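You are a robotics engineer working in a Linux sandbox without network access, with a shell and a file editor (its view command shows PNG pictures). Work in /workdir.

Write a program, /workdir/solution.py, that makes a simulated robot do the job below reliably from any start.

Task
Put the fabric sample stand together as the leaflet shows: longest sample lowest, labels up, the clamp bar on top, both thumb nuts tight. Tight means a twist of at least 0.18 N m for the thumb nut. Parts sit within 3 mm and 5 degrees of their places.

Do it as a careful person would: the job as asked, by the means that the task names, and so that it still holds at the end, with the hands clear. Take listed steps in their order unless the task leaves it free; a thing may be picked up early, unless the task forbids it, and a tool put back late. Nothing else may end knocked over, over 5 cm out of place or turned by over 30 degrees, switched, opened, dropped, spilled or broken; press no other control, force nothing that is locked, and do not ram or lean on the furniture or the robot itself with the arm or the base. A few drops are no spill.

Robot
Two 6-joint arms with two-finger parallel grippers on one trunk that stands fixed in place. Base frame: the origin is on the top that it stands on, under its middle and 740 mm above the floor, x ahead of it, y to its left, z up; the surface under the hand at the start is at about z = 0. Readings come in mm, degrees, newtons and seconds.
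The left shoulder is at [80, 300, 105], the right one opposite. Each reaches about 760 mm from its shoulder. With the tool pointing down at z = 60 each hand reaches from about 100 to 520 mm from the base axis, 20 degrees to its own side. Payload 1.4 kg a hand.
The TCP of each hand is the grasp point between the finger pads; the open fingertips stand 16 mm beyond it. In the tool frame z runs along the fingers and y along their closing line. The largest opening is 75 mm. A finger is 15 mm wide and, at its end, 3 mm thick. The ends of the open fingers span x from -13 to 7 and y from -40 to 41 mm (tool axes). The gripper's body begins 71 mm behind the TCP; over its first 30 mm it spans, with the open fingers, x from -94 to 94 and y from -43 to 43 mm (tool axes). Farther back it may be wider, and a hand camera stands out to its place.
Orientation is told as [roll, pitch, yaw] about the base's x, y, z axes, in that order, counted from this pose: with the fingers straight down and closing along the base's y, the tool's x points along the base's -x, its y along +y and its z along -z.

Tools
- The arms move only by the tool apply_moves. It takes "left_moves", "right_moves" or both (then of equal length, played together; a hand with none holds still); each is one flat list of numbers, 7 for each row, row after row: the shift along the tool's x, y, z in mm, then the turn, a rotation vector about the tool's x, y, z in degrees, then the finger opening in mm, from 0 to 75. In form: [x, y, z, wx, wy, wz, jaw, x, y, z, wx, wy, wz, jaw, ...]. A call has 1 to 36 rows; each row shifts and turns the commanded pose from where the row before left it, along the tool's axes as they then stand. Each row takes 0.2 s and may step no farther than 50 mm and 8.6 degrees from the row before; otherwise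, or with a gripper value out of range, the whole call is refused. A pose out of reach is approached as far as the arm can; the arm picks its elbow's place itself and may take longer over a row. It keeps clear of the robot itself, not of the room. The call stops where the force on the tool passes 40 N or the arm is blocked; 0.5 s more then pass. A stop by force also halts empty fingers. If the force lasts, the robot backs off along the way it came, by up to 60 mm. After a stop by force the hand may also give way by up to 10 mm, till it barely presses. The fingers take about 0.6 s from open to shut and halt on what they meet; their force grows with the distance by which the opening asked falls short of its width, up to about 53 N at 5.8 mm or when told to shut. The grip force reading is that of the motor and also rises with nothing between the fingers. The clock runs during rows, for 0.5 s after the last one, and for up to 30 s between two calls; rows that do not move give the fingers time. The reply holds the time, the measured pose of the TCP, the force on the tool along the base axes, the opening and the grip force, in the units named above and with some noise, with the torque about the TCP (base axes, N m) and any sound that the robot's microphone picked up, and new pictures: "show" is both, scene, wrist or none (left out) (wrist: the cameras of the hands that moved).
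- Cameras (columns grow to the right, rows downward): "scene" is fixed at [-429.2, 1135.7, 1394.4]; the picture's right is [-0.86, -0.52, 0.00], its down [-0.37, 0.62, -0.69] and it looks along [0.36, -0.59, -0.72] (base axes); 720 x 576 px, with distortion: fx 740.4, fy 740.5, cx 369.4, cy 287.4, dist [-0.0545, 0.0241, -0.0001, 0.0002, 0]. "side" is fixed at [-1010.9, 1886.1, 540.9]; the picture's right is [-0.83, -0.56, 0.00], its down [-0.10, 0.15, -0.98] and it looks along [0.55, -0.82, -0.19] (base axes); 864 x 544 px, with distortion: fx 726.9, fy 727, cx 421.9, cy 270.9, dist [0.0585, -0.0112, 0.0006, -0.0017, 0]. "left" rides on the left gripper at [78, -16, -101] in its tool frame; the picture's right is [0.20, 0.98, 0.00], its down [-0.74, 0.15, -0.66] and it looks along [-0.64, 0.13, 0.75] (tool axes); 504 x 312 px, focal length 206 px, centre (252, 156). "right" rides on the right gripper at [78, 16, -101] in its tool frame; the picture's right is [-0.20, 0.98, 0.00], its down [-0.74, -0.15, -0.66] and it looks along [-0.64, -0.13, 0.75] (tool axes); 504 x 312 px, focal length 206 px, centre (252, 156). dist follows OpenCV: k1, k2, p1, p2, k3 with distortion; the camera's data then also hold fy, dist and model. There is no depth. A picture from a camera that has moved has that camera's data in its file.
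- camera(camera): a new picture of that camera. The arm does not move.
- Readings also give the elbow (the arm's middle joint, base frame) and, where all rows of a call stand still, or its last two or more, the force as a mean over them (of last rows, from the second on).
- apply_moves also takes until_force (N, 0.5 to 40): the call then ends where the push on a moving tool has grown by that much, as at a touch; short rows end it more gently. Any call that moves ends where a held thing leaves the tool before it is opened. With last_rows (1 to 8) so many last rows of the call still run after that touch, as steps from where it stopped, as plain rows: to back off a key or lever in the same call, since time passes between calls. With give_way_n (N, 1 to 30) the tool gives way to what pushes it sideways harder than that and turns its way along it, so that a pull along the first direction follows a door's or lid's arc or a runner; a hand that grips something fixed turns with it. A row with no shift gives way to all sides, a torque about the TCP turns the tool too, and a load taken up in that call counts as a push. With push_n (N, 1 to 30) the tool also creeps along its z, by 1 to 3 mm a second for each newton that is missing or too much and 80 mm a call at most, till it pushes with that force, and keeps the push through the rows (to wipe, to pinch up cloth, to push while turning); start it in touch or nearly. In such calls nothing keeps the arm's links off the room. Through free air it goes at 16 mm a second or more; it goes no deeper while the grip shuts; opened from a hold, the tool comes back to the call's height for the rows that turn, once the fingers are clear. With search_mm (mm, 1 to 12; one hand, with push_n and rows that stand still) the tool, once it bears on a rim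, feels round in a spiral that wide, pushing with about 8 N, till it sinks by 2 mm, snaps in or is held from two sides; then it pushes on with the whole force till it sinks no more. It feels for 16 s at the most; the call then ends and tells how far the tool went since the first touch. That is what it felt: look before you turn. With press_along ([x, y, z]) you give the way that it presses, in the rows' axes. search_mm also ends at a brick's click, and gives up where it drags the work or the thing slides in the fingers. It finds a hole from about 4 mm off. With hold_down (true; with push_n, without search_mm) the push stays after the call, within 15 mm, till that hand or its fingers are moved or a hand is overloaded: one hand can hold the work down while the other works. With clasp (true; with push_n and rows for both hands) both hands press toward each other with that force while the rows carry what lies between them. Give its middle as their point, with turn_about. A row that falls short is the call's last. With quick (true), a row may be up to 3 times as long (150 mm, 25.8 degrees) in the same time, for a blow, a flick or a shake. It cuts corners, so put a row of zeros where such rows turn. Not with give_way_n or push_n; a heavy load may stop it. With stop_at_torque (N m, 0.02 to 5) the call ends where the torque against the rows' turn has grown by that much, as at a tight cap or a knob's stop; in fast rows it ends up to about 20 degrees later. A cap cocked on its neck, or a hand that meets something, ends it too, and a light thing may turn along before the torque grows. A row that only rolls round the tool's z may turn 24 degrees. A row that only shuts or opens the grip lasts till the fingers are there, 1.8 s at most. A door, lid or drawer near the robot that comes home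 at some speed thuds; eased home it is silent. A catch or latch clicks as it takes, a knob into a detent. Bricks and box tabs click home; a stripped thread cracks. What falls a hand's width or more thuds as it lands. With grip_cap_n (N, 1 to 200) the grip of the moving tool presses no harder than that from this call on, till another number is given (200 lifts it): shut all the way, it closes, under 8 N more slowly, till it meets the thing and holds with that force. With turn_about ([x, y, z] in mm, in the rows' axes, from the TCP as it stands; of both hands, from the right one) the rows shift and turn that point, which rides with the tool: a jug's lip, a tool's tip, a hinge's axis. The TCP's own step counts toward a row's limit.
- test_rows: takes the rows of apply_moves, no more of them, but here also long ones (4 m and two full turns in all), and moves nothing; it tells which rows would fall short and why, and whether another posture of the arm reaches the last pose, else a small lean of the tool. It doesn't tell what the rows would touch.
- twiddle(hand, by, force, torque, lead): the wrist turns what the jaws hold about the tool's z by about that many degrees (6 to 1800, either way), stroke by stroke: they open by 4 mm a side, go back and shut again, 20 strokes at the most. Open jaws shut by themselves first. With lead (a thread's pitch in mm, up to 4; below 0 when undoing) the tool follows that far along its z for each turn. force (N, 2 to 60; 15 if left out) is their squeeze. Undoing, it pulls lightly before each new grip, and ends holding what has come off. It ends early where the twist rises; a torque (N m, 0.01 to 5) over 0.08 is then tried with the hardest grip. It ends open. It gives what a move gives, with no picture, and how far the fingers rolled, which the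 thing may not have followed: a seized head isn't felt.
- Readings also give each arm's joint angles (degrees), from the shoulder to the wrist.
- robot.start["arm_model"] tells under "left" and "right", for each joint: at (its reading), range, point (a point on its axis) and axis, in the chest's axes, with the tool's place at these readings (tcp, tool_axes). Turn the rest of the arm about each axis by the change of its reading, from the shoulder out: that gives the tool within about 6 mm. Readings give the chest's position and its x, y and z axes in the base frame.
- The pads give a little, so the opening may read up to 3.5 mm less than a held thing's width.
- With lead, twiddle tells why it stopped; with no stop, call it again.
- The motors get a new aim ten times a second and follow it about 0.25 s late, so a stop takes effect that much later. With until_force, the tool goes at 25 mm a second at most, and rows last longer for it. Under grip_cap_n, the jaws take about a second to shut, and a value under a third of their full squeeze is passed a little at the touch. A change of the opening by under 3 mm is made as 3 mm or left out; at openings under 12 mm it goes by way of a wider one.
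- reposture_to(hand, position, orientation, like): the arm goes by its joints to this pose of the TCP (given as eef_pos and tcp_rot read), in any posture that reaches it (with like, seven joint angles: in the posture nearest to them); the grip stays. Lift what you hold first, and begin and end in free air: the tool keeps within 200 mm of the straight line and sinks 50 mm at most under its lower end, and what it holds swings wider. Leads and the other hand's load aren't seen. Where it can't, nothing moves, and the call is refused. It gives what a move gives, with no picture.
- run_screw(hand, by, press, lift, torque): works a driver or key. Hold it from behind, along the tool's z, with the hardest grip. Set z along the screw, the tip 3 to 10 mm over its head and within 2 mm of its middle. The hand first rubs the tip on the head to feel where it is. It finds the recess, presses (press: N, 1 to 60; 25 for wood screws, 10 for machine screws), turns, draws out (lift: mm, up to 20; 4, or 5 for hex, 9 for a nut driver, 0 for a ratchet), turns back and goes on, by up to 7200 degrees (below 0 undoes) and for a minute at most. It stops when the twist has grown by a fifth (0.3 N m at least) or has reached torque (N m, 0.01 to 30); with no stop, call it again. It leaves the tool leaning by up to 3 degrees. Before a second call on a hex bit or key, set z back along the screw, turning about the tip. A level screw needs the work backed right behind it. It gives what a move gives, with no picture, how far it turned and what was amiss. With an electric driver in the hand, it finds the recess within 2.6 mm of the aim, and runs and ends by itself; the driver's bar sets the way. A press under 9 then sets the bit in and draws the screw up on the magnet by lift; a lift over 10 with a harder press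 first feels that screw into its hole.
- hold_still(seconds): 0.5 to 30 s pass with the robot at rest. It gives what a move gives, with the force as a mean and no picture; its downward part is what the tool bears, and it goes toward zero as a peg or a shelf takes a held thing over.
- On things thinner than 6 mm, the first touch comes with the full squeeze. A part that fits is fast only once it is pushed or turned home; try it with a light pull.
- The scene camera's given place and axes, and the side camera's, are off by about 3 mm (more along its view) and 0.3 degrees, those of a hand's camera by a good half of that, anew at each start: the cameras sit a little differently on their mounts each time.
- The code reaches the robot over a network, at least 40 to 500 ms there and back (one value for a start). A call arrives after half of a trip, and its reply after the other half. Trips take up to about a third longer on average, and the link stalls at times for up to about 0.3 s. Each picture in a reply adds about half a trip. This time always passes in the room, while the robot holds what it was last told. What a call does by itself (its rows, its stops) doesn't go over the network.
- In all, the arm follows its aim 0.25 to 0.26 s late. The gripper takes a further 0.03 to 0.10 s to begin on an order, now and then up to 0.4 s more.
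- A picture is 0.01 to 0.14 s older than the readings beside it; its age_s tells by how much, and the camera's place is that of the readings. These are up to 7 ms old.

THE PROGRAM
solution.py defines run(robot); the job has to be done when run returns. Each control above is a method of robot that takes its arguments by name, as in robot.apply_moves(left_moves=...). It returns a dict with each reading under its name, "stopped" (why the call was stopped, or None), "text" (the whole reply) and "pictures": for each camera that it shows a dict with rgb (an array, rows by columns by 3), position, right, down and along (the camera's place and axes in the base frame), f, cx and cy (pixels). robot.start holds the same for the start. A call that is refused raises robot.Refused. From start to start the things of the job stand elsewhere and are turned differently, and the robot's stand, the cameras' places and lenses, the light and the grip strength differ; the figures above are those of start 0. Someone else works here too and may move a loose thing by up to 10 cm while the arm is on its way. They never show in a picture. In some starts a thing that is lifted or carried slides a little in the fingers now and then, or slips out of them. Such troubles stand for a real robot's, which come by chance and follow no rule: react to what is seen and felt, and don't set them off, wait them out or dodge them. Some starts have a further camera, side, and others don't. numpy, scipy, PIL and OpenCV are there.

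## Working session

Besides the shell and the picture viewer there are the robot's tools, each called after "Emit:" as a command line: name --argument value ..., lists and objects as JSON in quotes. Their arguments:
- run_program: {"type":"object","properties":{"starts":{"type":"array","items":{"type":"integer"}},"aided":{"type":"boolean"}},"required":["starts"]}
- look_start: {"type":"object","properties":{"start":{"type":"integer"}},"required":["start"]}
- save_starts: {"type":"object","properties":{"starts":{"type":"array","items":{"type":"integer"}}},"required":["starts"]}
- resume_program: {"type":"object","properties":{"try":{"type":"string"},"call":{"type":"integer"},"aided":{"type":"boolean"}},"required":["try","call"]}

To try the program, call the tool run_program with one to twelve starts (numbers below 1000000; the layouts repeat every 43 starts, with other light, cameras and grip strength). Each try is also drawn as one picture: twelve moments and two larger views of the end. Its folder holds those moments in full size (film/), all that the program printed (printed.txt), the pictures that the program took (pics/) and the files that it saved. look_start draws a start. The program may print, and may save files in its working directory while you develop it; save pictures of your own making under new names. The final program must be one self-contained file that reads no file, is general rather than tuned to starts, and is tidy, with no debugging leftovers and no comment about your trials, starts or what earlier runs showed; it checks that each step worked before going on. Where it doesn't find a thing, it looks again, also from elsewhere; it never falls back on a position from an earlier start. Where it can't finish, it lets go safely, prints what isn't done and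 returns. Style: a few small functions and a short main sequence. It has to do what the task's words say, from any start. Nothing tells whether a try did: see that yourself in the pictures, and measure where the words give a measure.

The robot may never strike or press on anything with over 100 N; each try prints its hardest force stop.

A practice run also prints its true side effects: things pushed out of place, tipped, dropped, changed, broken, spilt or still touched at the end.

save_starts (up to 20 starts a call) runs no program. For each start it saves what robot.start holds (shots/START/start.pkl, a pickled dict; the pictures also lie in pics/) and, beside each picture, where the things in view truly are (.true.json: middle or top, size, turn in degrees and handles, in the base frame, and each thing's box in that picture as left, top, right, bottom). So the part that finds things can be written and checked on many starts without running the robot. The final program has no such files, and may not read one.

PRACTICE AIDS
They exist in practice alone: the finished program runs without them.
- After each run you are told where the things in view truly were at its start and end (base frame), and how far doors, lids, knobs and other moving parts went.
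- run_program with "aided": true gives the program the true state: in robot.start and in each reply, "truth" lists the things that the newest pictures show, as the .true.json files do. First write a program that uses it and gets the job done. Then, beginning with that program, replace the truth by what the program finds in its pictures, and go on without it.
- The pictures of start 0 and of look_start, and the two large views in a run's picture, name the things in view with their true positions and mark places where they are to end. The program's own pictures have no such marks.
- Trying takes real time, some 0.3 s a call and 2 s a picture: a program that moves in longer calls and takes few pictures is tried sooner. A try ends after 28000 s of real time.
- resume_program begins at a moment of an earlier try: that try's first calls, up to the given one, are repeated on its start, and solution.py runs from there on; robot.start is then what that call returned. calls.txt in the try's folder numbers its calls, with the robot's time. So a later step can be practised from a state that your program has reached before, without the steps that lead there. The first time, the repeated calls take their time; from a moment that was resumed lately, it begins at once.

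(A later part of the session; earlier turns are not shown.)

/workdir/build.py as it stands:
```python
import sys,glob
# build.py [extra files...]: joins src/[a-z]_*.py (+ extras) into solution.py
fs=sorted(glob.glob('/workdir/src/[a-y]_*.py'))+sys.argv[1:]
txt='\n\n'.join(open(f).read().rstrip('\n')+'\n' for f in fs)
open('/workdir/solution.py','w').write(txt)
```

```bash
cd /workdir && export OMP_NUM_THREADS=1 OPENBLAS_NUM_THREADS=1 && cat t/pl.py && python3 build.py && (time python3 t/pl.py) 2>&1 | tail -60
```

```text
import sys;sys.path.insert(0,'/workdir')
from lib import *
for s in map(int,sys.argv[1:]) if sys.argv[1:] else range(43):
    w=true_world(s);out=[];t0=time.time()
    for p in w.parts[1:]:
        o=''
        for k in range(4):
            pl=plan_for(w,p)
            if pl is None: o+='NONE'+str(np.int32(w.state[p.slot][[0,1,5]]).tolist());break
            o+=f'{pl.side[0]}{pl.cost:.1f}'+dict(mount='',lay='>',drag='~')[pl.action]
            if pl.action=='mount': break
            w.place(p,pl.target)
        w.place(p,w.frame(w.foot)@seats(w,p)[0],'stand');out.append(p.name[:2]+':'+o)
    print(s,int(w.state[w.foot.slot][1]),' '.join(out),round(time.time()-t0),flush=True)
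0 20 na:r1.0 te:l0.6 gr:l2.8 ye:l0.5 re:l0.4 be:r0.8 gr:r3.0>l0.5 cl:l0.7 fi:r0.9 se:r0.4 3
1 -30 na:r0.7 te:r0.7 gr:l1.2 ye:r3.3>l0.9 re:l0.9 be:r3.2>r0.4 gr:r3.5>l1.1 cl:r0.8 fi:r1.4 se:l0.6 6
2 -30 na:r0.9 te:r0.7 gr:l2.9>r0.4 ye:r3.3>l0.9 re:l0.9 be:r3.6>l1.0 gr:r1.7 cl:l1.4 fi:l1.0 se:l0.4 6
3 20 na:r0.9 te:l1.1 gr:l0.9 ye:l0.6 re:l0.4 be:r3.0>l0.5 gr:r1.7 cl:l0.6 fi:l0.7 se:r0.4 3
4 20 na:r1.2 te:r1.5 gr:l0.7 ye:r0.6 re:l0.3 be:r0.6 gr:r2.9>l0.4 cl:l3.1>l0.5 fi:l0.2 se:l0.1 5
5 120 na:l1.2 te:l0.4 gr:l0.3 ye:l0.7 re:l0.2 be:r4.0>l0.2 gr:r2.9>l0.3 cl:l3.1 fi:l0.3 se:l0.1 5
6 -80 na:r0.5 te:r0.6 gr:l2.9>r0.4 ye:r0.3 re:r0.8 be:r0.7 gr:r0.5 cl:r1.0 fi:r0.3 se:r0.2 3
7 120 na:l0.8 te:l3.4>l0.6 gr:l0.3 ye:l0.5 re:l0.2 be:r2.8>l0.2 gr:r2.9>l0.3 cl:l0.4 fi:l0.5 se:l0.1 6
8 20 na:r3.2>l0.7 te:l3.3>r1.0 gr:l1.1 ye:r0.8 re:l0.4 be:r2.9>l0.4 gr:r1.5 cl:l0.7 fi:r0.9 se:l0.2 6
9 20 na:r1.2 te:l3.3>r0.8 gr:l0.5 ye:r0.7 re:l3.2>r0.8 be:r1.0 gr:r1.4 cl:l0.6 fi:l0.6 se:l0.4 5
10 -80 na:r0.5 te:l3.0>r0.4 gr:l2.5 ye:r0.3 re:l2.0 be:r0.2 gr:r3.3>r0.5 cl:r2.5 fi:r0.4 se:l1.3 5
11 120 na:l0.8 te:l0.4 gr:l0.3 ye:l0.4 re:l0.2 be:r2.7 gr:r3.1>l0.3 cl:l0.5 fi:r1.4 se:l0.5 4
12 120 na:l1.4 te:l0.4 gr:l0.4 ye:l0.4 re:l3.3>l0.4 be:r5.3>l0.3 gr:r2.9>l0.3 cl:l0.4 fi:l0.3 se:l0.3 8
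13 -180 na:r0.5 te:r0.5 gr:r0.6 ye:r0.2 re:l2.7>r0.2 be:r3.8>r0.5 gr:r3.2>r0.5 cl:r1.9 fi:r1.6 se:r0.1 9
14 -180 na:r0.6 te:r0.6 gr:r2.5 ye:r0.2 re:l2.7>r0.2 be:r0.4 gr:r3.5>r0.4 cl:r3.0>r0.3 fi:r0.6 se:r0.1 8
15 70 na:r1.8 te:l0.4 gr:l0.3 ye:l1.0 re:l0.2 be:r1.8 gr:r1.9 cl:r3.0>l0.4 fi:l0.9 se:l0.1 4
16 -180 na:r0.5 te:r0.4 gr:r0.6 ye:r0.2 re:l2.9>r0.2 be:r3.3>r0.4 gr:r3.3>r0.5 cl:r3.0 fi:r0.1 se:r1.7 8
17 -180 na:r0.5 te:r0.4 gr:l2.8>r0.3 ye:r3.2>r0.5 re:r2.7 be:r3.3>r0.5 gr:r0.9 cl:r0.7 fi:r0.4 se:r0.1 8
18 -152 na:r1.2 te:r0.4 gr:l3.0>r0.4 ye:r0.3 re:r0.2 be:r11.1~r3.4>r0.5 gr:r2.5 cl:r0.7 fi:r1.1 se:r0.1 13
19 20 na:r1.2 te:l3.3>r0.8 gr:l3.2>r0.8 ye:r0.8 re:l0.4 be:r3.4>l0.5 gr:r3.3>l0.5 cl:r1.5 fi:l0.9 se:l0.2 9
20 120 na:l1.9 te:l0.4 gr:l0.6 ye:l0.4 re:l0.3 be:r2.8>l0.3 gr:r2.9>l0.3 cl:l0.5 fi:l0.4 se:l0.1 5
21 -30 na:r0.6 te:r1.7 gr:l3.0>r0.4 ye:r0.4 re:l0.8 be:r0.7 gr:r3.3>l0.7 cl:r1.0 fi:r1.6 se:l0.2 5
22 -180 na:r0.5 te:l3.4>r0.4 gr:l2.9>r0.3 ye:r3.2>r0.4 re:r0.6 be:r9.9~r1.1 gr:r0.2 cl:r3.2 fi:r0.2 se:r0.5 12
23 -80 na:r0.5 te:r0.9 gr:l2.8>r0.3 ye:r0.3 re:l2.0 be:r0.4 gr:r0.3 cl:r0.8 fi:r0.5 se:r0.4 3
24 -80 na:r0.6 te:r2.9 gr:l2.8>r0.3 ye:r0.3 re:l2.0 be:r0.3 gr:r3.4>r0.5 cl:r3.4 fi:r0.3 se:l0.9 4
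25 -30 na:r0.7 te:l1.0 gr:l1.0 ye:r0.4 re:l0.9 be:r0.4 gr:r3.7>r0.7 cl:r1.9 fi:r0.5 se:r0.2 3
26 -180 na:r0.5 te:r0.7 gr:l2.9>r0.3 ye:r0.2 re:r0.4 be:r0.3 gr:r1.6 cl:r4.3>r0.4 fi:r0.9 se:r0.4 4
27 -80 na:r5.0>r1.0 te:r0.9 gr:l2.9>r0.3 ye:r0.3 re:l2.0 be:r3.3>r0.5 gr:r3.3>r0.5 cl:r0.8 fi:r0.3 se:r0.1 7
28 -180 na:r3.6>r0.7 te:r0.4 gr:r1.7 ye:r0.8 re:l2.9>r0.2 be:r0.4 gr:r3.3>r0.5 cl:r3.1>r0.3 fi:r0.1 se:r0.4 7
29 170 na:r3.1>l0.5 te:l0.4 gr:l1.0 ye:l0.2 re:l0.4 be:r2.9>l0.3 gr:l0.9 cl:r4.6>l0.3 fi:l0.1 se:l0.0 6
30 -80 na:r2.7 te:r0.5 gr:l2.8>r0.3 ye:r0.3 re:l2.1 be:r0.3 gr:r3.3>r0.5 cl:r3.0>r0.4 fi:r0.3 se:l0.9 6
31 -80 na:r4.4>l2.1 te:r0.5 gr:l2.0 ye:r0.3 re:l2.0 be:r0.3 gr:r3.3>r0.5 cl:l6.8>r0.4 fi:r0.3 se:l0.9 6
32 -30 na:r0.6 te:l3.0>r0.5 gr:l2.9>r0.4 ye:r0.4 re:l0.9 be:r3.8>l1.1 gr:r0.6 cl:r1.0 fi:r0.5 se:r0.2 5
33 -80 na:r3.5>r0.8 te:r0.6 gr:l2.2 ye:r2.6 re:l2.0 be:r0.8 gr:r3.4>r0.5 cl:r0.5 fi:r0.3 se:l2.9 4
34 -152 na:r0.7 te:l3.2>r0.4 gr:l4.9>r0.6 ye:r0.2 re:r0.3 be:r13.8~r0.5 gr:r3.2>r0.5 cl:r9.8~r0.6 fi:r0.8 se:r0.1 18
35 120 na:l0.9 te:l0.4 gr:l0.3 ye:l0.3 re:l0.3 be:r2.8 gr:r3.2 cl:l0.6 fi:l0.4 se:l0.1 1
36 20 na:r0.9 te:l0.7 gr:r1.1 ye:r0.8 re:l0.7 be:r0.8 gr:r3.1>l0.5 cl:l0.6 fi:l0.6 se:r0.5 3
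37 20 na:r0.9 te:l0.6 gr:l3.3>r0.8 ye:r0.8 re:l0.4 be:r3.0>l0.4 gr:r1.4 cl:l0.7 fi:l0.6 se:r10.2~r0.4 6
38 -80 na:r0.5 te:r0.6 gr:l3.1>r0.3 ye:r3.3>r0.6 re:l2.1 be:r0.3 gr:r3.1>r0.3 cl:r3.0>r0.4 fi:l1.5 se:l0.9 8
39 120 na:l0.6 te:l3.4>l0.6 gr:l0.3 ye:l0.4 re:l0.5 be:r3.2>l0.3 gr:r2.9>l0.3 cl:l1.9 fi:l0.2 se:l0.5 7
40 -81 na:r4.3>r0.8 te:r0.3 gr:r3.5 ye:r0.4 re:r0.2 be:r12.0~r3.4>r0.5 gr:r0.3 cl:r2.6 fi:l0.7 se:r0.6 11
41 -80 na:r0.6 te:l3.3 gr:l2.8>r0.3 ye:r0.3 re:l2.0 be:r3.3>r0.5 gr:r3.4>r0.5 cl:r3.0>r0.4 fi:r0.9 se:r0.2 8
42 20 na:r0.7 te:l0.5 gr:l3.3>r0.6 ye:r0.5 re:l0.6 be:r0.9 gr:r1.7 cl:l3.3>l0.5 fi:r1.3 se:l0.2 4

real	4m27.400s
user	4m18.738s
sys	0m8.543s
```

```bash
cd /workdir && python3 build.py x/dev.py && cat devlog.py t/s.sh
```

```text
import pickle,time,sys
import numpy as np
class Logged:
    """wraps the robot, keeps every call and reply"""
    def __init__(s,robot,first=0):
        s._r=robot;s.start=robot.start;s.Refused=robot.Refused;s.log=[dict(name='start',kw={},reply=dict(robot.start))];s.n=first
        s.f=open('dbg.txt','w')
    def say(s,*a):
        print(f'[{s.n}]',*a,file=s.f,flush=True)
    def __getattr__(s,name):
        fn=getattr(s._r,name)
        def call(**kw):
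            t=time.time();r=fn(**kw);s.n+=1
            s.log.append(dict(name=name,kw=kw,reply={**r,'pictures':{k:{a:b for a,b in v.items() if a!='rgb'} for k,v in r.get('pictures',{}).items()}},n=s.n,dt=time.time()-t))
            if r.get('stopped') or 'out of reach' in r['text']: s.say('STOP',r['stopped'],' '.join(l for l in r['text'].split('\n') if not l.startswith(('left_','right_','chest','clock')))[:300])
            return r
        return call
    def dump(s): pickle.dump(s.log,open('log.pkl','wb'))
#!/bin/bash
# s.sh RUN_startS from to [width]
awk -v a=$2 -v b=$3 '{n=substr($1,2,length($1)-2)+0} n>=a&&n<=b' /workdir/runs/$1/dbg.txt | grep -v "open M" | sed 's/  */ /g; s/\[ /[/g; s/\. / /g' | cut -c1-${4:-170}
```

Emit:
run_program --starts '[302,315,327,335,338,339,341,319,323,329,332,328]' --aided true

```text
start 302: the program ran to its end; ended at 1353 s after 756 calls; force stops 0; side effects: none; picture: runs/033_start302/film.png
truly, at the start (base frame, mm): fabric sample middle [307.0, -271.0, 4.0], turned -85.0 degrees; fabric sample middle [313.0, 112.0, 4.0], turned -84.0 degrees; fabric sample middle [296.0, 357.0, 4.0], turned -126.0 degrees; fabric sample middle [466.0, -163.0, 4.0], turned 105.0 degrees; fabric sample middle [429.0, 213.0, 4.0], turned -80.0 degrees; fabric sample middle [154.0, -409.0, 4.0], turned -164.0 degrees; fabric sample middle [508.0, -434.0, 4.0], turned 69.0 degrees; clamp bar middle [276.0, -180.0, 5.0], turned 106.0 degrees; thumb nut middle [102.0, 182.0, 9.0], turned 171.0 degrees; thumb nut middle [502.0, 55.0, 9.0], turned 63.0 degrees; sample stand foot middle [365.0, -30.0, 49.0], turned -90.0 degrees; sample stand leaflet middle [686.0, -22.0, 133.0], turned -89.0 degrees
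truly, at the end (base frame, mm): fabric sample middle [362.0, -29.0, 24.0], turned -90.0 degrees; fabric sample middle [372.0, -29.0, 32.0], turned -90.0 degrees; fabric sample middle [384.0, -30.0, 40.0], turned -90.0 degrees; fabric sample middle [394.0, -30.0, 48.0], turned -90.0 degrees; fabric sample middle [405.0, -29.0, 56.0], turned -91.0 degrees; fabric sample middle [415.0, -29.0, 64.0], turned -90.0 degrees; fabric sample middle [426.0, -30.0, 72.0], turned -90.0 degrees; clamp bar middle [436.0, -31.0, 80.0], turned 90.0 degrees; thumb nut middle [465.0, -30.0, 94.0], turned 141.0 degrees; thumb nut middle [407.0, -30.0, 94.0], turned 14.0 degrees; sample stand foot middle [365.0, -30.0, 49.0], turned -90.0 degrees; sample stand leaflet middle [686.0, -22.0, 133.0], turned -89.0 degrees
the left arm was stopped
the right arm was stopped
the right arm was stopped
the right arm was stopped
The stand is put together and both thumb nuts are tight.
Traceback (most recent call last):
  File "solution.py", line 1746, in run
    try: main(R)
         ~~~~^^^
  File "solution.py", line 1680, in run
    job.attempt(job.park, job.arm.side)
    ~~~~~~~~~~~^^^^^^^^^^^^^^^^^^^^^^^^
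  File "solution.py", line 1697, in g
    if before: before(*a,**k)
               ~~~~~~^^^^^^^^
  File "solution.py", line 1730, in keep
    if time.time()-T0>LIMIT or R.troubles>14: raise RuntimeError('dev limit')
                                              ^^^^^^^^^^^^^^^^^^^^^^^^^^^^^^^
RuntimeError: dev limit

start 315: the program ran to its end; ended at 1810 s after 1012 calls; force stops 0; side effects: none; picture: runs/033_start315/film.png
truly, at the start (base frame, mm): fabric sample middle [353.0, -576.0, 4.0], turned 169.0 degrees; fabric sample middle [133.0, -122.0, 4.0], turned 23.0 degrees; fabric sample middle [341.0, 235.0, 4.0], turned -59.0 degrees; fabric sample middle [423.0, -354.0, 4.0], turned -74.0 degrees; fabric sample middle [382.0, -3.0, 4.0], turned 74.0 degrees; fabric sample middle [484.0, -621.0, 4.0], turned -139.0 degrees; fabric sample middle [125.0, -422.0, 4.0], turned -8.0 degrees; clamp bar middle [213.0, -298.0, 5.0], turned 74.0 degrees; thumb nut middle [447.0, 94.0, 9.0], turned 107.0 degrees; thumb nut middle [249.0, 123.0, 9.0], turned -81.0 degrees; model tree middle [340.0, 620.0, 32.0], turned -90.0 degrees; model trunk middle [475.0, 620.0, 16.0], turned -90.0 degrees; model armchair middle [255.0, 620.0, 26.0], turned -90.0 degrees; sample stand foot middle [365.0, -180.0, 49.0], turned -90.0 degrees; model side table middle [340.0, 705.0, 23.0], turned -90.0 degrees
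truly, at the end (base frame, mm): fabric sample middle [360.0, -180.0, 24.0], turned -89.0 degrees; fabric sample middle [371.0, -179.0, 32.0], turned -89.0 degrees; fabric sample middle [382.0, -179.0, 40.0], turned -89.0 degrees; fabric sample middle [392.0, -178.0, 48.0], turned -89.0 degrees; fabric sample middle [403.0, -177.0, 56.0], turned -91.0 degrees; fabric sample middle [414.0, -178.0, 64.0], turned -90.0 degrees; fabric sample middle [424.0, -177.0, 72.0], turned -90.0 degrees; clamp bar middle [434.0, -178.0, 81.0], turned 91.0 degrees; thumb nut middle [464.0, -178.0, 94.0], turned 38.0 degrees; thumb nut middle [406.0, -178.0, 94.0], turned 168.0 degrees; sample stand foot middle [364.0, -179.0, 49.0], turned -89.0 degrees; model armchair middle [255.0, 620.0, 26.0], turned -90.0 degrees; model tree middle [340.0, 620.0, 32.0], turned -90.0 degrees; sample stand leaflet middle [664.0, -192.0, 133.0], turned -93.0 degrees; model side table middle [340.0, 705.0, 23.0], turned -90.0 degrees; model coffee table middle [255.0, 755.0, 20.0], turned -90.0 degrees
the grey sample has been moved
the right arm has no free way
The stand is put together and both thumb nuts are tight.
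Traceback (most recent call last):
  File "solution.py", line 1746, in run
    try: main(R)
         ~~~~^^^
  File "solution.py", line 1680, in run
    job.attempt(job.park, job.arm.side)
    ~~~~~~~~~~~^^^^^^^^^^^^^^^^^^^^^^^^
  File "solution.py", line 1697, in g
    if before: before(*a,**k)
               ~~~~~~^^^^^^^^
  File "solution.py", line 1730, in keep
    if time.time()-T0>LIMIT or R.troubles>14: raise RuntimeError('dev limit')
                                              ^^^^^^^^^^^^^^^^^^^^^^^^^^^^^^^
RuntimeError: dev limit

start 327: the program ran to its end; ended at 1342 s after 757 calls; force stops 0; side effects: none; picture: runs/033_start327/film.png
truly, at the start (base frame, mm): fabric sample middle [383.0, -424.0, 4.0], turned -93.0 degrees; fabric sample middle [336.0, -79.0, 4.0], turned -95.0 degrees; fabric sample middle [366.0, 240.0, 4.0], turned 160.0 degrees; fabric sample middle [379.0, -326.0, 4.0], turned -104.0 degrees; fabric sample middle [300.0, 68.0, 4.0], turned -104.0 degrees; fabric sample middle [477.0, -534.0, 4.0], turned -73.0 degrees; fabric sample middle [124.0, -472.0, 4.0], turned -94.0 degrees; clamp bar middle [175.0, -312.0, 5.0], turned -50.0 degrees; thumb nut middle [138.0, -138.0, 9.0], turned 5.0 degrees; thumb nut middle [544.0, -88.0, 9.0], turned 156.0 degrees; sample stand foot middle [365.0, -180.0, 49.0], turned -90.0 degrees; sample stand leaflet middle [682.0, -146.0, 133.0], turned -89.0 degrees; model tree middle [340.0, 620.0, 32.0], turned -90.0 degrees; model trunk middle [475.0, 620.0, 16.0], turned -90.0 degrees
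truly, at the end (base frame, mm): fabric sample middle [360.0, -179.0, 24.0], turned -89.0 degrees; fabric sample middle [371.0, -179.0, 32.0], turned -89.0 degrees; fabric sample middle [381.0, -179.0, 40.0], turned -89.0 degrees; fabric sample middle [392.0, -179.0, 48.0], turned -89.0 degrees; fabric sample middle [403.0, -178.0, 56.0], turned -90.0 degrees; fabric sample middle [413.0, -178.0, 64.0], turned -89.0 degrees; fabric sample middle [424.0, -178.0, 72.0], turned -90.0 degrees; clamp bar middle [434.0, -178.0, 81.0], turned -89.0 degrees; thumb nut middle [464.0, -178.0, 94.0], turned -43.0 degrees; thumb nut middle [406.0, -178.0, 94.0], turned 108.0 degrees; model tree middle [340.0, 620.0, 32.0], turned -90.0 degrees; sample stand foot middle [364.0, -179.0, 49.0], turned -90.0 degrees
the right arm was stopped
The stand is put together and both thumb nuts are tight.

start 335: the program ran to its end; ended at 1390 s after 733 calls; force stops 0; side effects: none; picture: runs/033_start335/film.png
truly, at the start (base frame, mm): fabric sample middle [543.0, -311.0, 4.0], turned -45.0 degrees; fabric sample middle [214.0, -127.0, 4.0], turned 138.0 degrees; fabric sample middle [141.0, 204.0, 4.0], turned 143.0 degrees; fabric sample middle [513.0, -209.0, 4.0], turned -50.0 degrees; fabric sample middle [221.0, 53.0, 4.0], turned -73.0 degrees; fabric sample middle [805.0, -216.0, 4.0], turned 179.0 degrees; fabric sample middle [296.0, -477.0, 4.0], turned 45.0 degrees; clamp bar middle [661.0, -429.0, 5.0], turned 172.0 degrees; thumb nut middle [95.0, -51.0, 9.0], turned 113.0 degrees; thumb nut middle [329.0, 16.0, 9.0], turned 79.0 degrees; sample stand leaflet middle [586.0, 71.0, 133.0], turned -42.0 degrees; sample stand foot middle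 [385.0, -152.0, 49.0], turned -45.0 degrees
truly, at the end (base frame, mm): fabric sample middle [383.0, -151.0, 24.0], turned -44.0 degrees; fabric sample middle [390.0, -145.0, 32.0], turned -44.0 degrees; fabric sample middle [398.0, -136.0, 40.0], turned -44.0 degrees; fabric sample middle [406.0, -129.0, 48.0], turned -44.0 degrees; fabric sample middle [413.0, -121.0, 56.0], turned -44.0 degrees; fabric sample middle [420.0, -114.0, 64.0], turned -44.0 degrees; fabric sample middle [428.0, -107.0, 72.0], turned -44.0 degrees; clamp bar middle [435.0, -99.0, 81.0], turned -43.0 degrees; thumb nut middle [415.0, -120.0, 94.0], turned -65.0 degrees; thumb nut middle [455.0, -78.0, 94.0], turned 19.0 degrees; sample stand foot middle [385.0, -150.0, 49.0], turned -44.0 degrees; model trunk middle [-103.0, 491.0, 16.0], turned -45.0 degrees; model fireplace wall middle [-126.0, 616.0, 58.0], turned -45.0 degrees
the beige sample isn't where it was
the beige sample isn't where it was
the clamp bar has been moved
The stand is put together and both thumb nuts are tight.

start 338: the program ran to its end; ended at 1986 s after 1075 calls; force stops 0; side effects: none; picture: runs/033_start338/film.png
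truly, at the start (base frame, mm): fabric sample middle [401.0, -203.0, 4.0], turned -92.0 degrees; fabric sample middle [379.0, 137.0, 4.0], turned -96.0 degrees; fabric sample middle [531.0, 399.0, 4.0], turned 97.0 degrees; fabric sample middle [453.0, -109.0, 4.0], turned -92.0 degrees; fabric sample middle [428.0, 233.0, 4.0], turned -79.0 degrees; fabric sample middle [535.0, -357.0, 4.0], turned 104.0 degrees; fabric sample middle [259.0, -340.0, 4.0], turned -28.0 degrees; clamp bar middle [196.0, -199.0, 5.0], turned -133.0 degrees; thumb nut middle [544.0, 92.0, 9.0], turned -90.0 degrees; thumb nut middle [127.0, 241.0, 9.0], turned -11.0 degrees; sample stand foot middle [365.0, 20.0, 49.0], turned -90.0 degrees; sample stand leaflet middle [685.0, 10.0, 133.0], turned -91.0 degrees
truly, at the end (base frame, mm): fabric sample middle [365.0, 23.0, 24.0], turned -88.0 degrees; fabric sample middle [376.0, 22.0, 32.0], turned -88.0 degrees; fabric sample middle [386.0, 23.0, 40.0], turned -88.0 degrees; fabric sample middle [397.0, 23.0, 48.0], turned -88.0 degrees; fabric sample middle [408.0, 23.0, 56.0], turned -88.0 degrees; fabric sample middle [419.0, 24.0, 64.0], turned -88.0 degrees; fabric sample middle [429.0, 24.0, 71.0], turned -88.0 degrees; clamp bar middle [440.0, 24.0, 80.0], turned -88.0 degrees; thumb nut middle [544.0, 92.0, 9.0], turned -90.0 degrees; thumb nut middle [461.0, 17.0, 98.0], turned -46.0 degrees; model armchair middle [255.0, 820.0, 26.0], turned -90.0 degrees; model tree middle [340.0, 820.0, 32.0], turned -90.0 degrees
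the first thumb nut isn't where it was
the first thumb nut isn't where it was
the first thumb nut isn't where it was
the first thumb nut isn't where it was
the first thumb nut isn't where it was
the first thumb nut isn't where it was
the first thumb nut didn't go onto the posts
the first thumb nut isn't where it was
the fingers didn't close on the first thumb nut as they should
the first thumb nut isn't on its post
Not finished: the first thumb nut can't be fitted. Still to be fitted: first thumb nut, second thumb nut

start 339: the program ran to its end; ended at 1378 s after 693 calls; force stops 0; side effects: none; picture: runs/033_start339/film.png
truly, at the start (base frame, mm): fabric sample middle [324.0, -348.0, 4.0], turned -94.0 degrees; fabric sample middle [342.0, 84.0, 4.0], turned -90.0 degrees; fabric sample middle [218.0, 297.0, 4.0], turned 158.0 degrees; fabric sample middle [434.0, -240.0, 4.0], turned 96.0 degrees; fabric sample middle [413.0, 189.0, 4.0], turned -68.0 degrees; fabric sample middle [339.0, -501.0, 4.0], turned -166.0 degrees; fabric sample middle [148.0, -409.0, 4.0], turned -172.0 degrees; clamp bar middle [197.0, -201.0, 5.0], turned -97.0 degrees; thumb nut middle [521.0, 272.0, 9.0], turned 0.0 degrees; thumb nut middle [555.0, 220.0, 9.0], turned -157.0 degrees; sample stand foot middle [365.0, -80.0, 49.0], turned -90.0 degrees; sample stand leaflet middle [679.0, -80.0, 133.0], turned -90.0 degrees; model tree middle [340.0, 720.0, 32.0], turned -90.0 degrees
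truly, at the end (base frame, mm): fabric sample middle [360.0, -79.0, 24.0], turned -89.0 degrees; fabric sample middle [371.0, -79.0, 32.0], turned -89.0 degrees; fabric sample middle [381.0, -79.0, 40.0], turned -89.0 degrees; fabric sample middle [391.0, -78.0, 48.0], turned -89.0 degrees; fabric sample middle [402.0, -78.0, 56.0], turned -89.0 degrees; fabric sample middle [414.0, -79.0, 64.0], turned -89.0 degrees; fabric sample middle [423.0, -78.0, 72.0], turned -89.0 degrees; clamp bar middle [435.0, -78.0, 81.0], turned -88.0 degrees; thumb nut middle [463.0, -78.0, 94.0], turned -73.0 degrees; thumb nut middle [405.0, -78.0, 94.0], turned 122.0 degrees; model armchair middle [255.0, 720.0, 26.0], turned -90.0 degrees; model tree middle [340.0, 720.0, 32.0], turned -90.0 degrees; sample stand foot middle [363.0, -79.0, 49.0], turned -89.0 degrees
The stand is put together and both thumb nuts are tight.

start 341: the program ran to its end; ended at 1364 s after 694 calls; force stops 0; side effects: none; picture: runs/033_start341/film.png
truly, at the start (base frame, mm): fabric sample middle [628.0, -226.0, 4.0], turned 136.0 degrees; fabric sample middle [281.0, -5.0, 4.0], turned -42.0 degrees; fabric sample middle [130.0, 158.0, 4.0], turned -22.0 degrees; fabric sample middle [539.0, -135.0, 4.0], turned -27.0 degrees; fabric sample middle [253.0, 80.0, 4.0], turned -46.0 degrees; fabric sample middle [781.0, -271.0, 4.0], turned 36.0 degrees; fabric sample middle [440.0, -470.0, 4.0], turned -131.0 degrees; clamp bar middle [254.0, -250.0, 5.0], turned -51.0 degrees; thumb nut middle [199.0, -172.0, 9.0], turned -51.0 degrees; thumb nut middle [397.0, 139.0, 9.0], turned 58.0 degrees; sample stand foot middle [385.0, -81.0, 49.0], turned -45.0 degrees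; sample stand leaflet middle [607.0, 141.0, 133.0], turned -45.0 degrees
truly, at the end (base frame, mm): fabric sample middle [383.0, -83.0, 24.0], turned -45.0 degrees; fabric sample middle [391.0, -76.0, 32.0], turned -45.0 degrees; fabric sample middle [398.0, -68.0, 40.0], turned -45.0 degrees; fabric sample middle [405.0, -61.0, 48.0], turned -45.0 degrees; fabric sample middle [413.0, -53.0, 56.0], turned -45.0 degrees; fabric sample middle [421.0, -47.0, 64.0], turned -45.0 degrees; fabric sample middle [428.0, -38.0, 72.0], turned -45.0 degrees; clamp bar middle [436.0, -32.0, 81.0], turned -45.0 degrees; thumb nut middle [457.0, -10.0, 94.0], turned -48.0 degrees; thumb nut middle [416.0, -51.0, 94.0], turned -6.0 degrees; model trunk middle [-103.0, 562.0, 16.0], turned -45.0 degrees; model fireplace wall middle [-126.0, 687.0, 58.0], turned -45.0 degrees; model tree middle [-198.0, 467.0, 32.0], turned -45.0 degrees
the beige sample isn't where it was
the beige sample has been moved
the beige sample has been moved
the beige sample isn't where it was
The stand is put together and both thumb nuts are tight.

start 319: the program ran to its end; ended at 1512 s after 705 calls; force stops 0; side effects: none; picture: runs/033_start319/film.png
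truly, at the start (base frame, mm): fabric sample middle [577.0, -300.0, 4.0], turned -43.0 degrees; fabric sample middle [335.0, 10.0, 4.0], turned -34.0 degrees; fabric sample middle [191.0, 181.0, 4.0], turned 107.0 degrees; fabric sample middle [528.0, -171.0, 4.0], turned -51.0 degrees; fabric sample middle [264.0, 79.0, 4.0], turned -40.0 degrees; fabric sample middle [771.0, -252.0, 4.0], turned 117.0 degrees; fabric sample middle [349.0, -549.0, 4.0], turned -20.0 degrees; clamp bar middle [254.0, -346.0, 5.0], turned -159.0 degrees; thumb nut middle [148.0, -143.0, 9.0], turned 100.0 degrees; thumb nut middle [175.0, -42.0, 9.0], turned -142.0 degrees; sample stand foot middle [385.0, -152.0, 49.0], turned -45.0 degrees; sample stand leaflet middle [561.0, 125.0, 133.0], turned -44.0 degrees
truly, at the end (base frame, mm): fabric sample middle [383.0, -151.0, 24.0], turned -43.0 degrees; fabric sample middle [390.0, -145.0, 32.0], turned -44.0 degrees; fabric sample middle [397.0, -136.0, 40.0], turned -44.0 degrees; fabric sample middle [405.0, -129.0, 48.0], turned -44.0 degrees; fabric sample middle [412.0, -121.0, 56.0], turned -44.0 degrees; fabric sample middle [419.0, -114.0, 64.0], turned -44.0 degrees; fabric sample middle [426.0, -106.0, 72.0], turned -44.0 degrees; clamp bar middle [435.0, -98.0, 81.0], turned -43.0 degrees; thumb nut middle [454.0, -77.0, 94.0], turned 106.0 degrees; thumb nut middle [414.0, -119.0, 94.0], turned 143.0 degrees; sample stand foot middle [385.0, -149.0, 49.0], turned -44.0 degrees; sample stand leaflet middle [561.0, 125.0, 133.0], turned -44.0 degrees; model trunk middle [-103.0, 491.0, 16.0], turned -45.0 degrees
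the beige sample has been moved
the fingers didn't close on the first thumb nut as they should
The stand is put together and both thumb nuts are tight.

start 323: the program ran to its end; ended at 1240 s after 684 calls; force stops 0; side effects: none; picture: runs/033_start323/film.png
truly, at the start (base frame, mm): fabric sample middle [315.0, -418.0, 4.0], turned -78.0 degrees; fabric sample middle [326.0, -56.0, 4.0], turned 83.0 degrees; fabric sample middle [167.0, 62.0, 4.0], turned 109.0 degrees; fabric sample middle [414.0, -301.0, 4.0], turned 79.0 degrees; fabric sample middle [422.0, 85.0, 4.0], turned -82.0 degrees; fabric sample middle [521.0, -565.0, 4.0], turned 138.0 degrees; fabric sample middle [246.0, -608.0, 4.0], turned -119.0 degrees; clamp bar middle [238.0, -312.0, 5.0], turned -81.0 degrees; thumb nut middle [148.0, -74.0, 9.0], turned -166.0 degrees; thumb nut middle [490.0, -93.0, 9.0], turned -127.0 degrees; sample stand foot middle [365.0, -180.0, 49.0], turned -90.0 degrees; sample stand leaflet middle [670.0, -216.0, 133.0], turned -95.0 degrees; model tree middle [340.0, 620.0, 32.0], turned -90.0 degrees; model trunk middle [475.0, 620.0, 16.0], turned -90.0 degrees; model armchair middle [255.0, 620.0, 26.0], turned -90.0 degrees; model side table middle [340.0, 705.0, 23.0], turned -90.0 degrees
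truly, at the end (base frame, mm): fabric sample middle [361.0, -179.0, 24.0], turned -89.0 degrees; fabric sample middle [372.0, -179.0, 32.0], turned -89.0 degrees; fabric sample middle [382.0, -179.0, 40.0], turned -89.0 degrees; fabric sample middle [392.0, -179.0, 48.0], turned -89.0 degrees; fabric sample middle [403.0, -178.0, 56.0], turned -90.0 degrees; fabric sample middle [413.0, -179.0, 64.0], turned -89.0 degrees; fabric sample middle [423.0, -178.0, 72.0], turned -89.0 degrees; clamp bar middle [436.0, -178.0, 81.0], turned -89.0 degrees; thumb nut middle [406.0, -179.0, 94.0], turned 78.0 degrees; thumb nut middle [464.0, -178.0, 94.0], turned -138.0 degrees; model armchair middle [255.0, 620.0, 26.0], turned -90.0 degrees; model tree middle [340.0, 620.0, 32.0], turned -90.0 degrees; model side table middle [340.0, 705.0, 23.0], turned -90.0 degrees; model coffee table middle [255.0, 755.0, 20.0], turned -90.0 degrees; model trunk middle [475.0, 620.0, 16.0], turned -90.0 degrees; sample stand foot middle [364.0, -179.0, 49.0], turned -90.0 degrees
the beige sample has been moved
The stand is put together and both thumb nuts are tight.

start 329: the program ran to its end; ended at 1195 s after 651 calls; force stops 0; side effects: none; picture: runs/033_start329/film.png
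truly, at the start (base frame, mm): fabric sample middle [190.0, -445.0, 4.0], turned 93.0 degrees; fabric sample middle [384.0, -33.0, 4.0], turned -92.0 degrees; fabric sample middle [422.0, 110.0, 4.0], turned -95.0 degrees; fabric sample middle [447.0, -278.0, 4.0], turned -85.0 degrees; fabric sample middle [174.0, 127.0, 4.0], turned 153.0 degrees; fabric sample middle [454.0, -516.0, 4.0], turned -47.0 degrees; fabric sample middle [263.0, -587.0, 4.0], turned 81.0 degrees; clamp bar middle [199.0, -285.0, 5.0], turned -98.0 degrees; thumb nut middle [267.0, 114.0, 9.0], turned -77.0 degrees; thumb nut middle [539.0, -61.0, 9.0], turned -11.0 degrees; sample stand foot middle [365.0, -180.0, 49.0], turned -90.0 degrees; sample stand leaflet middle [679.0, -186.0, 133.0], turned -92.0 degrees; model tree middle [340.0, 620.0, 32.0], turned -90.0 degrees; model trunk middle [475.0, 620.0, 16.0], turned -90.0 degrees
truly, at the end (base frame, mm): fabric sample middle [361.0, -179.0, 24.0], turned -90.0 degrees; fabric sample middle [372.0, -179.0, 32.0], turned -89.0 degrees; fabric sample middle [382.0, -179.0, 40.0], turned -90.0 degrees; fabric sample middle [393.0, -179.0, 48.0], turned -90.0 degrees; fabric sample middle [403.0, -179.0, 56.0], turned -89.0 degrees; fabric sample middle [415.0, -179.0, 64.0], turned -89.0 degrees; fabric sample middle [424.0, -179.0, 72.0], turned -90.0 degrees; clamp bar middle [436.0, -179.0, 81.0], turned -89.0 degrees; thumb nut middle [407.0, -179.0, 94.0], turned 176.0 degrees; thumb nut middle [465.0, -179.0, 94.0], turned -75.0 degrees; model tree middle [340.0, 620.0, 32.0], turned -90.0 degrees; model trunk middle [475.0, 620.0, 16.0], turned -90.0 degrees; sample stand foot middle [365.0, -179.0, 49.0], turned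 -90.0 degrees; model sideboard middle [475.0, 750.0, 35.0], turned -90.0 degrees; model fireplace wall middle [546.0, 725.0, 58.0], turned -90.0 degrees
The stand is put together and both thumb nuts are tight.

start 332: the program ran to its end; ended at 1514 s after 738 calls; force stops 0; side effects: none; picture: runs/033_start332/film.png
truly, at the start (base frame, mm): fabric sample middle [423.0, -301.0, 4.0], turned 92.0 degrees; fabric sample middle [372.0, 45.0, 4.0], turned -77.0 degrees; fabric sample middle [415.0, 279.0, 4.0], turned -63.0 degrees; fabric sample middle [396.0, -199.0, 4.0], turned -77.0 degrees; fabric sample middle [450.0, 162.0, 4.0], turned -92.0 degrees; fabric sample middle [433.0, -452.0, 4.0], turned -124.0 degrees; fabric sample middle [248.0, -450.0, 4.0], turned 15.0 degrees; clamp bar middle [158.0, -204.0, 5.0], turned 29.0 degrees; thumb nut middle [282.0, 140.0, 9.0], turned 40.0 degrees; thumb nut middle [530.0, 40.0, 9.0], turned 50.0 degrees; sample stand foot middle [365.0, -80.0, 49.0], turned -90.0 degrees; sample stand leaflet middle [679.0, -80.0, 133.0], turned -90.0 degrees; model tree middle [340.0, 720.0, 32.0], turned -90.0 degrees; model trunk middle [475.0, 720.0, 16.0], turned -90.0 degrees
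truly, at the end (base frame, mm): fabric sample middle [362.0, -81.0, 24.0], turned -90.0 degrees; fabric sample middle [371.0, -80.0, 32.0], turned -90.0 degrees; fabric sample middle [382.0, -80.0, 40.0], turned -89.0 degrees; fabric sample middle [392.0, -80.0, 48.0], turned -89.0 degrees; fabric sample middle [403.0, -80.0, 56.0], turned -90.0 degrees; fabric sample middle [414.0, -80.0, 64.0], turned -90.0 degrees; fabric sample middle [424.0, -80.0, 72.0], turned -90.0 degrees; clamp bar middle [436.0, -80.0, 81.0], turned -89.0 degrees; thumb nut middle [464.0, -80.0, 94.0], turned -35.0 degrees; thumb nut middle [406.0, -80.0, 94.0], turned -22.0 degrees; model armchair middle [255.0, 720.0, 26.0], turned -90.0 degrees; model tree middle [340.0, 720.0, 32.0], turned -90.0 degrees; model side table middle [340.0, 805.0, 23.0], turned -90.0 degrees; model trunk middle [475.0, 720.0, 16.0], turned -90.0 degrees; model coffee table middle [255.0, 855.0, 20.0], turned -90.0 degrees; sample stand foot middle [364.0, -80.0, 49.0], turned -90.0 degrees
the red sample sticks on the posts
The stand is put together and both thumb nuts are tight.

start 328: the program ran to its end; ended at 1478 s after 679 calls; force stops 0; side effects: none; picture: runs/033_start328/film.png
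truly, at the start (base frame, mm): fabric sample middle [577.0, -498.0, 4.0], turned 125.0 degrees; fabric sample middle [403.0, 76.0, 4.0], turned -93.0 degrees; fabric sample middle [414.0, 299.0, 4.0], turned 43.0 degrees; fabric sample middle [436.0, -206.0, 4.0], turned -106.0 degrees; fabric sample middle [421.0, 156.0, 4.0], turned -89.0 degrees; fabric sample middle [366.0, -431.0, 4.0], turned 97.0 degrees; fabric sample middle [466.0, -326.0, 4.0], turned 65.0 degrees; clamp bar middle [230.0, -205.0, 5.0], turned -126.0 degrees; thumb nut middle [284.0, 163.0, 9.0], turned -179.0 degrees; thumb nut middle [223.0, 46.0, 9.0], turned -59.0 degrees; sample stand foot middle [365.0, -80.0, 49.0], turned -90.0 degrees; sample stand leaflet middle [661.0, -34.0, 133.0], turned -89.0 degrees; model trunk middle [475.0, 720.0, 16.0], turned -90.0 degrees
truly, at the end (base frame, mm): fabric sample middle [360.0, -79.0, 24.0], turned -90.0 degrees; fabric sample middle [371.0, -79.0, 32.0], turned -90.0 degrees; fabric sample middle [381.0, -79.0, 40.0], turned -90.0 degrees; fabric sample middle [392.0, -80.0, 48.0], turned -89.0 degrees; fabric sample middle [403.0, -79.0, 56.0], turned -89.0 degrees; fabric sample middle [413.0, -79.0, 64.0], turned -89.0 degrees; fabric sample middle [423.0, -79.0, 72.0], turned -89.0 degrees; clamp bar middle [435.0, -79.0, 81.0], turned -89.0 degrees; thumb nut middle [464.0, -79.0, 94.0], turned 88.0 degrees; thumb nut middle [406.0, -79.0, 94.0], turned -151.0 degrees; sample stand foot middle [364.0, -79.0, 49.0], turned -90.0 degrees
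the green sample has been moved
the right arm was stopped
The stand is put together and both thumb nuts are tight.
```

```bash
cd /workdir; grep -n "PLAN.*nut\|TROUBLE\|STOP\|threaded.*nut\|REPLACE" runs/033_start338/dbg.txt | sed 's/  */ /g; s/\[ /[/g; s/\. / /g' | cut -c1-190
```

```text
125:[240] PLAN t=653 first thumb nut [125.9 242.1 0 -0.7] ('drag', 'right', 10.6, array([0 , -0 , 16.6, -156.3]), 35, array([159.8, 95.9, 0 , -0.7]))
129:[250] PLAN t=674 first thumb nut [160.5 93.4 0 -0.1] ('mount', 'right', 0.9, array([0.4, 1.4, 0 , -105 ]), 28, array([100 , 0 , 91.5, -30 ]))
132:[254] TROUBLE the first thumb nut isn't where it was
135:[261] PLAN t=693 first thumb nut [145 182.9 -0 -0.2] ('mount', 'right', 1.1, array([-1.4, 0.8, 0 , -30 ]), 33, array([100 , 0 , 91.5, -105 ]))
138:[267] TROUBLE the first thumb nut isn't where it was
141:[274] PLAN t=714 first thumb nut [145.2 182.9 -0 -0.3] ('mount', 'right', 2.1, array([-0.8, 1.4, 0 , -60 ]), 33, array([100 , 0 , 91.5, -75 ]))
144:[280] TROUBLE the first thumb nut isn't where it was
147:[287] PLAN t=739 first thumb nut [145.3 183.2 -0 -0.2] ('mount', 'right', 3.3, array([-1.4, 0.4, 0 , -15 ]), 28, array([100 , 0 , 91.5, -120 ]))
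150:[293] TROUBLE the first thumb nut isn't where it was
153:[300] PLAN t=761 first thumb nut [145.2 183.3 -0 -0.3] ('lay', 'left', 3.3, array([-0.4, -0.1, 0 , -165 ]), 8, array([390., 425., 0., 0.]))
156:[304] TROUBLE the first thumb nut isn't where it was
159:[309] PLAN t=775 first thumb nut [145.6 183.2 -0 -0.4] ('lay', 'right', 3.7, array([-0.7, 0.4, 0 , 150 ]), 16, array([240., -200., 0., 0.]))
162:[315] TROUBLE the first thumb nut isn't where it was
165:[322] PLAN t=796 first thumb nut [145.6 183.4 -0 -0.4] ('mount', 'right', 3.9, array([-0.5, 1.8, 0 , -75 ]), 38, array([100 , 0 , 91.5, -60 ]))
183:[365] threaded right first thumb nut None q [37.2 27.7 79.3 37 5.6 6.2] load [463.5 19.6 100.4 -60.2] [([544.0, 92.0, 9.0], -90.0, 0), ([462.0, 19.0, 111.0], -46.0, 89)]
206:[426] threaded right first thumb nut None q [37.3 28.2 78.5 37.5 5.6 6 ] load [463.5 21.4 99.1 -60.2] [([544.0, 92.0, 9.0], -90.0, 0), ([463.0, 21.0, 111.0], -46.0, 88)]
239:[504] threaded right first thumb nut None q [36.9 26.9 80.5 36.9 5.9 6.2] load [460.7 15.5 99 -60.3] [([544.0, 92.0, 9.0], -90.0, 0), ([460.0, 15.0, 111.0], -46.0, 88)]
240:[505] TROUBLE the first thumb nut didn't go onto the posts
245:[513] PLAN t=1351 first thumb nut [440.1 -75.6 0 -0.4] ('mount', 'left', 0.8, array([1.4, 0 , 0 , 180 ]), 28, array([100 , 0 , 91.5, -30 ]))
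248:[519] TROUBLE the first thumb nut isn't where it was
251:[526] PLAN t=1379 first thumb nut [445.8 -76 -0 -0.3] ('mount', 'right', 0.9, array([0.7, 1.2, 0 , -120 ]), 28, array([100 , 0 , 91.5, -15 ]))
257:[534] TROUBLE the fingers didn't close on the first thumb nut as they should
259:[537] PLAN t=1393 first thumb nut [445.1 -76.2 -0 -0.3] ('mount', 'right', 1.2, array([-0.4, 1.4, 0 , -75 ]), 28, array([100 , 0 , 91.5, -60 ]))
278:[577] threaded right first thumb nut None q [37.7 38.1 59.2 56 4.1 6.1] load [463.6 19.5 100.8 -60.2] [([544.0, 92.0, 9.0], -90.0, 0), ([461.0, 18.0, 111.0], -42.0, 93)]
302:[648] threaded right first thumb nut None q [38.1 38.3 58 57.9 3.8 5.9] load [459.8 20.5 104.3 -60.1] [([544.0, 92.0, 9.0], -90.0, 0), ([457.0, 19.0, 110.0], -37.0, 97)]
311:[679] threaded right first thumb nut [0.4 -1.3 -4.5] q [38.2 62.5 14.9 85.9 2.7 6.6] load [462.6 17.2 89.8 -59.8] [([544.0, 92.0, 9.0], -90.0, 0), ([461.0, 18.0, 99.0], -45.0, 89)]
316:[685] TROUBLE the first thumb nut isn't on its post
478:[1074] TROUBLE the first thumb nut can't be fitted
```

```bash
cd /workdir && for s in 302 327 328 332 315 319; do echo == $s; grep "TROUBLE\|STOP\|END" runs/033_start$s/dbg.txt | sed 's/  */ /g; s/\[ /[/g; s/\. / /g' | cut -c1-330; done
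```

```text
== 302
[238] STOP stopped in row 17 (left hand): the held thing left the tool; the commanded pose is now the measured one left joints allow a turn about the tool's z of: [160.0, -80.0] heard: thud stopped in row 17 (left hand): the held thing left the tool; the commanded pose is now the measured one
[238] TROUBLE the left arm was stopped
[302] STOP None right hand out of reach, approached as far as the arm can: row 2 (row 2: the arm would meet the robot's body; short by 4.0 mm and 0.0 degrees) right joints allow a turn about the tool's z of: [0.0, 0.0]
[302] TROUBLE the right arm was stopped
[314] STOP stopped in row 9 (right hand): the held thing left the tool; the commanded pose is now the measured one right joints allow a turn about the tool's z of: [140.0, -100.0] stopped in row 9 (right hand): the held thing left the tool; the commanded pose is now the measured one
[314] TROUBLE the right arm was stopped
[334] STOP stopped in row 11 (right hand): the held thing left the tool; the commanded pose is now the measured one right joints allow a turn about the tool's z of: [140.0, -110.0] heard: thud stopped in row 11 (right hand): the held thing left the tool; the commanded pose is now the measured one
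[334] TROUBLE the right arm was stopped
[756] END t=2775 clock 1353.3 [('left', array([0.5, 0.1, 1.6, -4.1, -2 , 0.6])), ('right', array([0.5, 0.5, 0.3, 0.6, -1.6, -2.8]))]
== 327
[115] STOP stopped in row 7 (right hand): the held thing left the tool; the commanded pose is now the measured one right joints allow a turn about the tool's z of: [140.0, -100.0] stopped in row 7 (right hand): the held thing left the tool; the commanded pose is now the measured one
[115] TROUBLE the right arm was stopped
[757] END t=2375 clock 1341.8 [('left', array([-0.2, 0.5, -0.1, -3.2, -0.7, -0.5])), ('right', array([-0.5, 0.7, 0 , 1 , 2.7, -3.2]))]
== 328
[87] TROUBLE the green sample has been moved
[258] STOP stopped in row 6 (right hand): the held thing left the tool; the commanded pose is now the measured one right joints allow a turn about the tool's z of: [40.0, -210.0] stopped in row 6 (right hand): the held thing left the tool; the commanded pose is now the measured one
[258] TROUBLE the right arm was stopped
[679] END t=2581 clock 1477.8 [('left', array([-0.4, 1.1, -0.1, 4.7, 0.9, 2.5])), ('right', array([-0.1, 0.9, -0.2, -0.5, 1.3, 6.1]))]
== 332
[212] TROUBLE the red sample sticks on the posts
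[738] END t=2606 clock 1514.4 [('left', array([0.7, 0 , 0.3, -1.5, -3.5, -0.1])), ('right', array([-0.5, 0.6, -0 , -3.1, 1.7, -0.3]))]
== 315
[529] TROUBLE the grey sample has been moved
[576] TROUBLE the right arm has no free way
[1012] END t=2779 clock 1810.1 [('left', array([0.4, -0.1, -0.5, -4.7, -1.8, -1.9])), ('right', array([0.7, 0.5, 0.3, 5.1, -1.4, -0.6]))]
== 319
[182] TROUBLE the beige sample has been moved
[282] TROUBLE the fingers didn't close on the first thumb nut as they should
[705] END t=2516 clock 1512.2 [('left', array([-0 , 0.2, -0.3, -0.3, 0.6, 0.8])), ('right', array([-0.9, 1 , -0.2, 1.6, 3.5, 0.4]))]
```

```bash
cd /workdir && cat t/slips.py && python3 t/slips.py 2>&1 | tail -30
```

```text
import sys;sys.path.insert(0,'/workdir')
from lib import *
for f in sorted(glob.glob('runs/0[23]*/log.pkl')):
    if int(f[5:8])<27: continue
    L=pickle.load(open(f,'rb'));g=0
    for i,e in enumerate(L):
        r=e['reply']
        for side in BASES:
            if side+'_moves' in e.get('kw',{}):
                if e['kw'][side+'_moves'][-1]==0 and (i<2 or L[i-1]['reply'].get(side+'_width',0)>r[side+'_width']+8): g=r['clock']
                if 'left the tool' in (r['stopped'] or '') and r[side+'_width']<20: print(f[5:17],e['n'],'t',round(r['clock']-g,1),'tip',apply(read_pose(r,side),[[0,0,16]])[0].round(),r[side+'_width'])
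027_start0/l 252 t 0.0 tip [425.  33.  98.] 0.0
027_start0/l 261 t 0.0 tip [428.  25.  99.] 0.0
027_start0/l 269 t 0.0 tip [423.  32. 102.] 0.0
027_start0/l 283 t 0.0 tip [427.  26.  99.] 0.0
027_start0/l 288 t 0.0 tip [427.  24.  99.] 0.0
027_start143 219 t 0.0 tip [ 383. -167.   94.] 0.0
027_start143 245 t 0.0 tip [ 385. -175.   97.] 0.0
027_start143 255 t 0.0 tip [ 382. -162.   91.] 0.0
027_start147 142 t 2.5 tip [173. -34.  45.] 0.0
027_start147 158 t 0.0 tip [301. -32. 106.] 0.0
029_start222 162 t 0.0 tip [400. 225. 117.] 0.0
031_start262 212 t 0.0 tip [ 246. -156.   44.] 0.0
031_start284 137 t 0.0 tip [185.  63. 135.] 0.0
031_start296 131 t 0.0 tip [231. 259.  53.] 0.0
031_start296 271 t 0.0 tip [ 396. -401.   73.] 0.0
032_start296 41 t 0.0 tip [399. -76.  89.] 5.0
033_start302 238 t 0.0 tip [402.  85. 121.] 0.0
033_start302 314 t 0.0 tip [396.  16.  99.] 0.0
033_start302 334 t 0.0 tip [ 266. -164.  151.] 0.0
033_start327 115 t 2.4 tip [ 417. -427.   37.] 12.3
033_start328 258 t 3.2 tip [ 218. -200.   40.] 7.0
```

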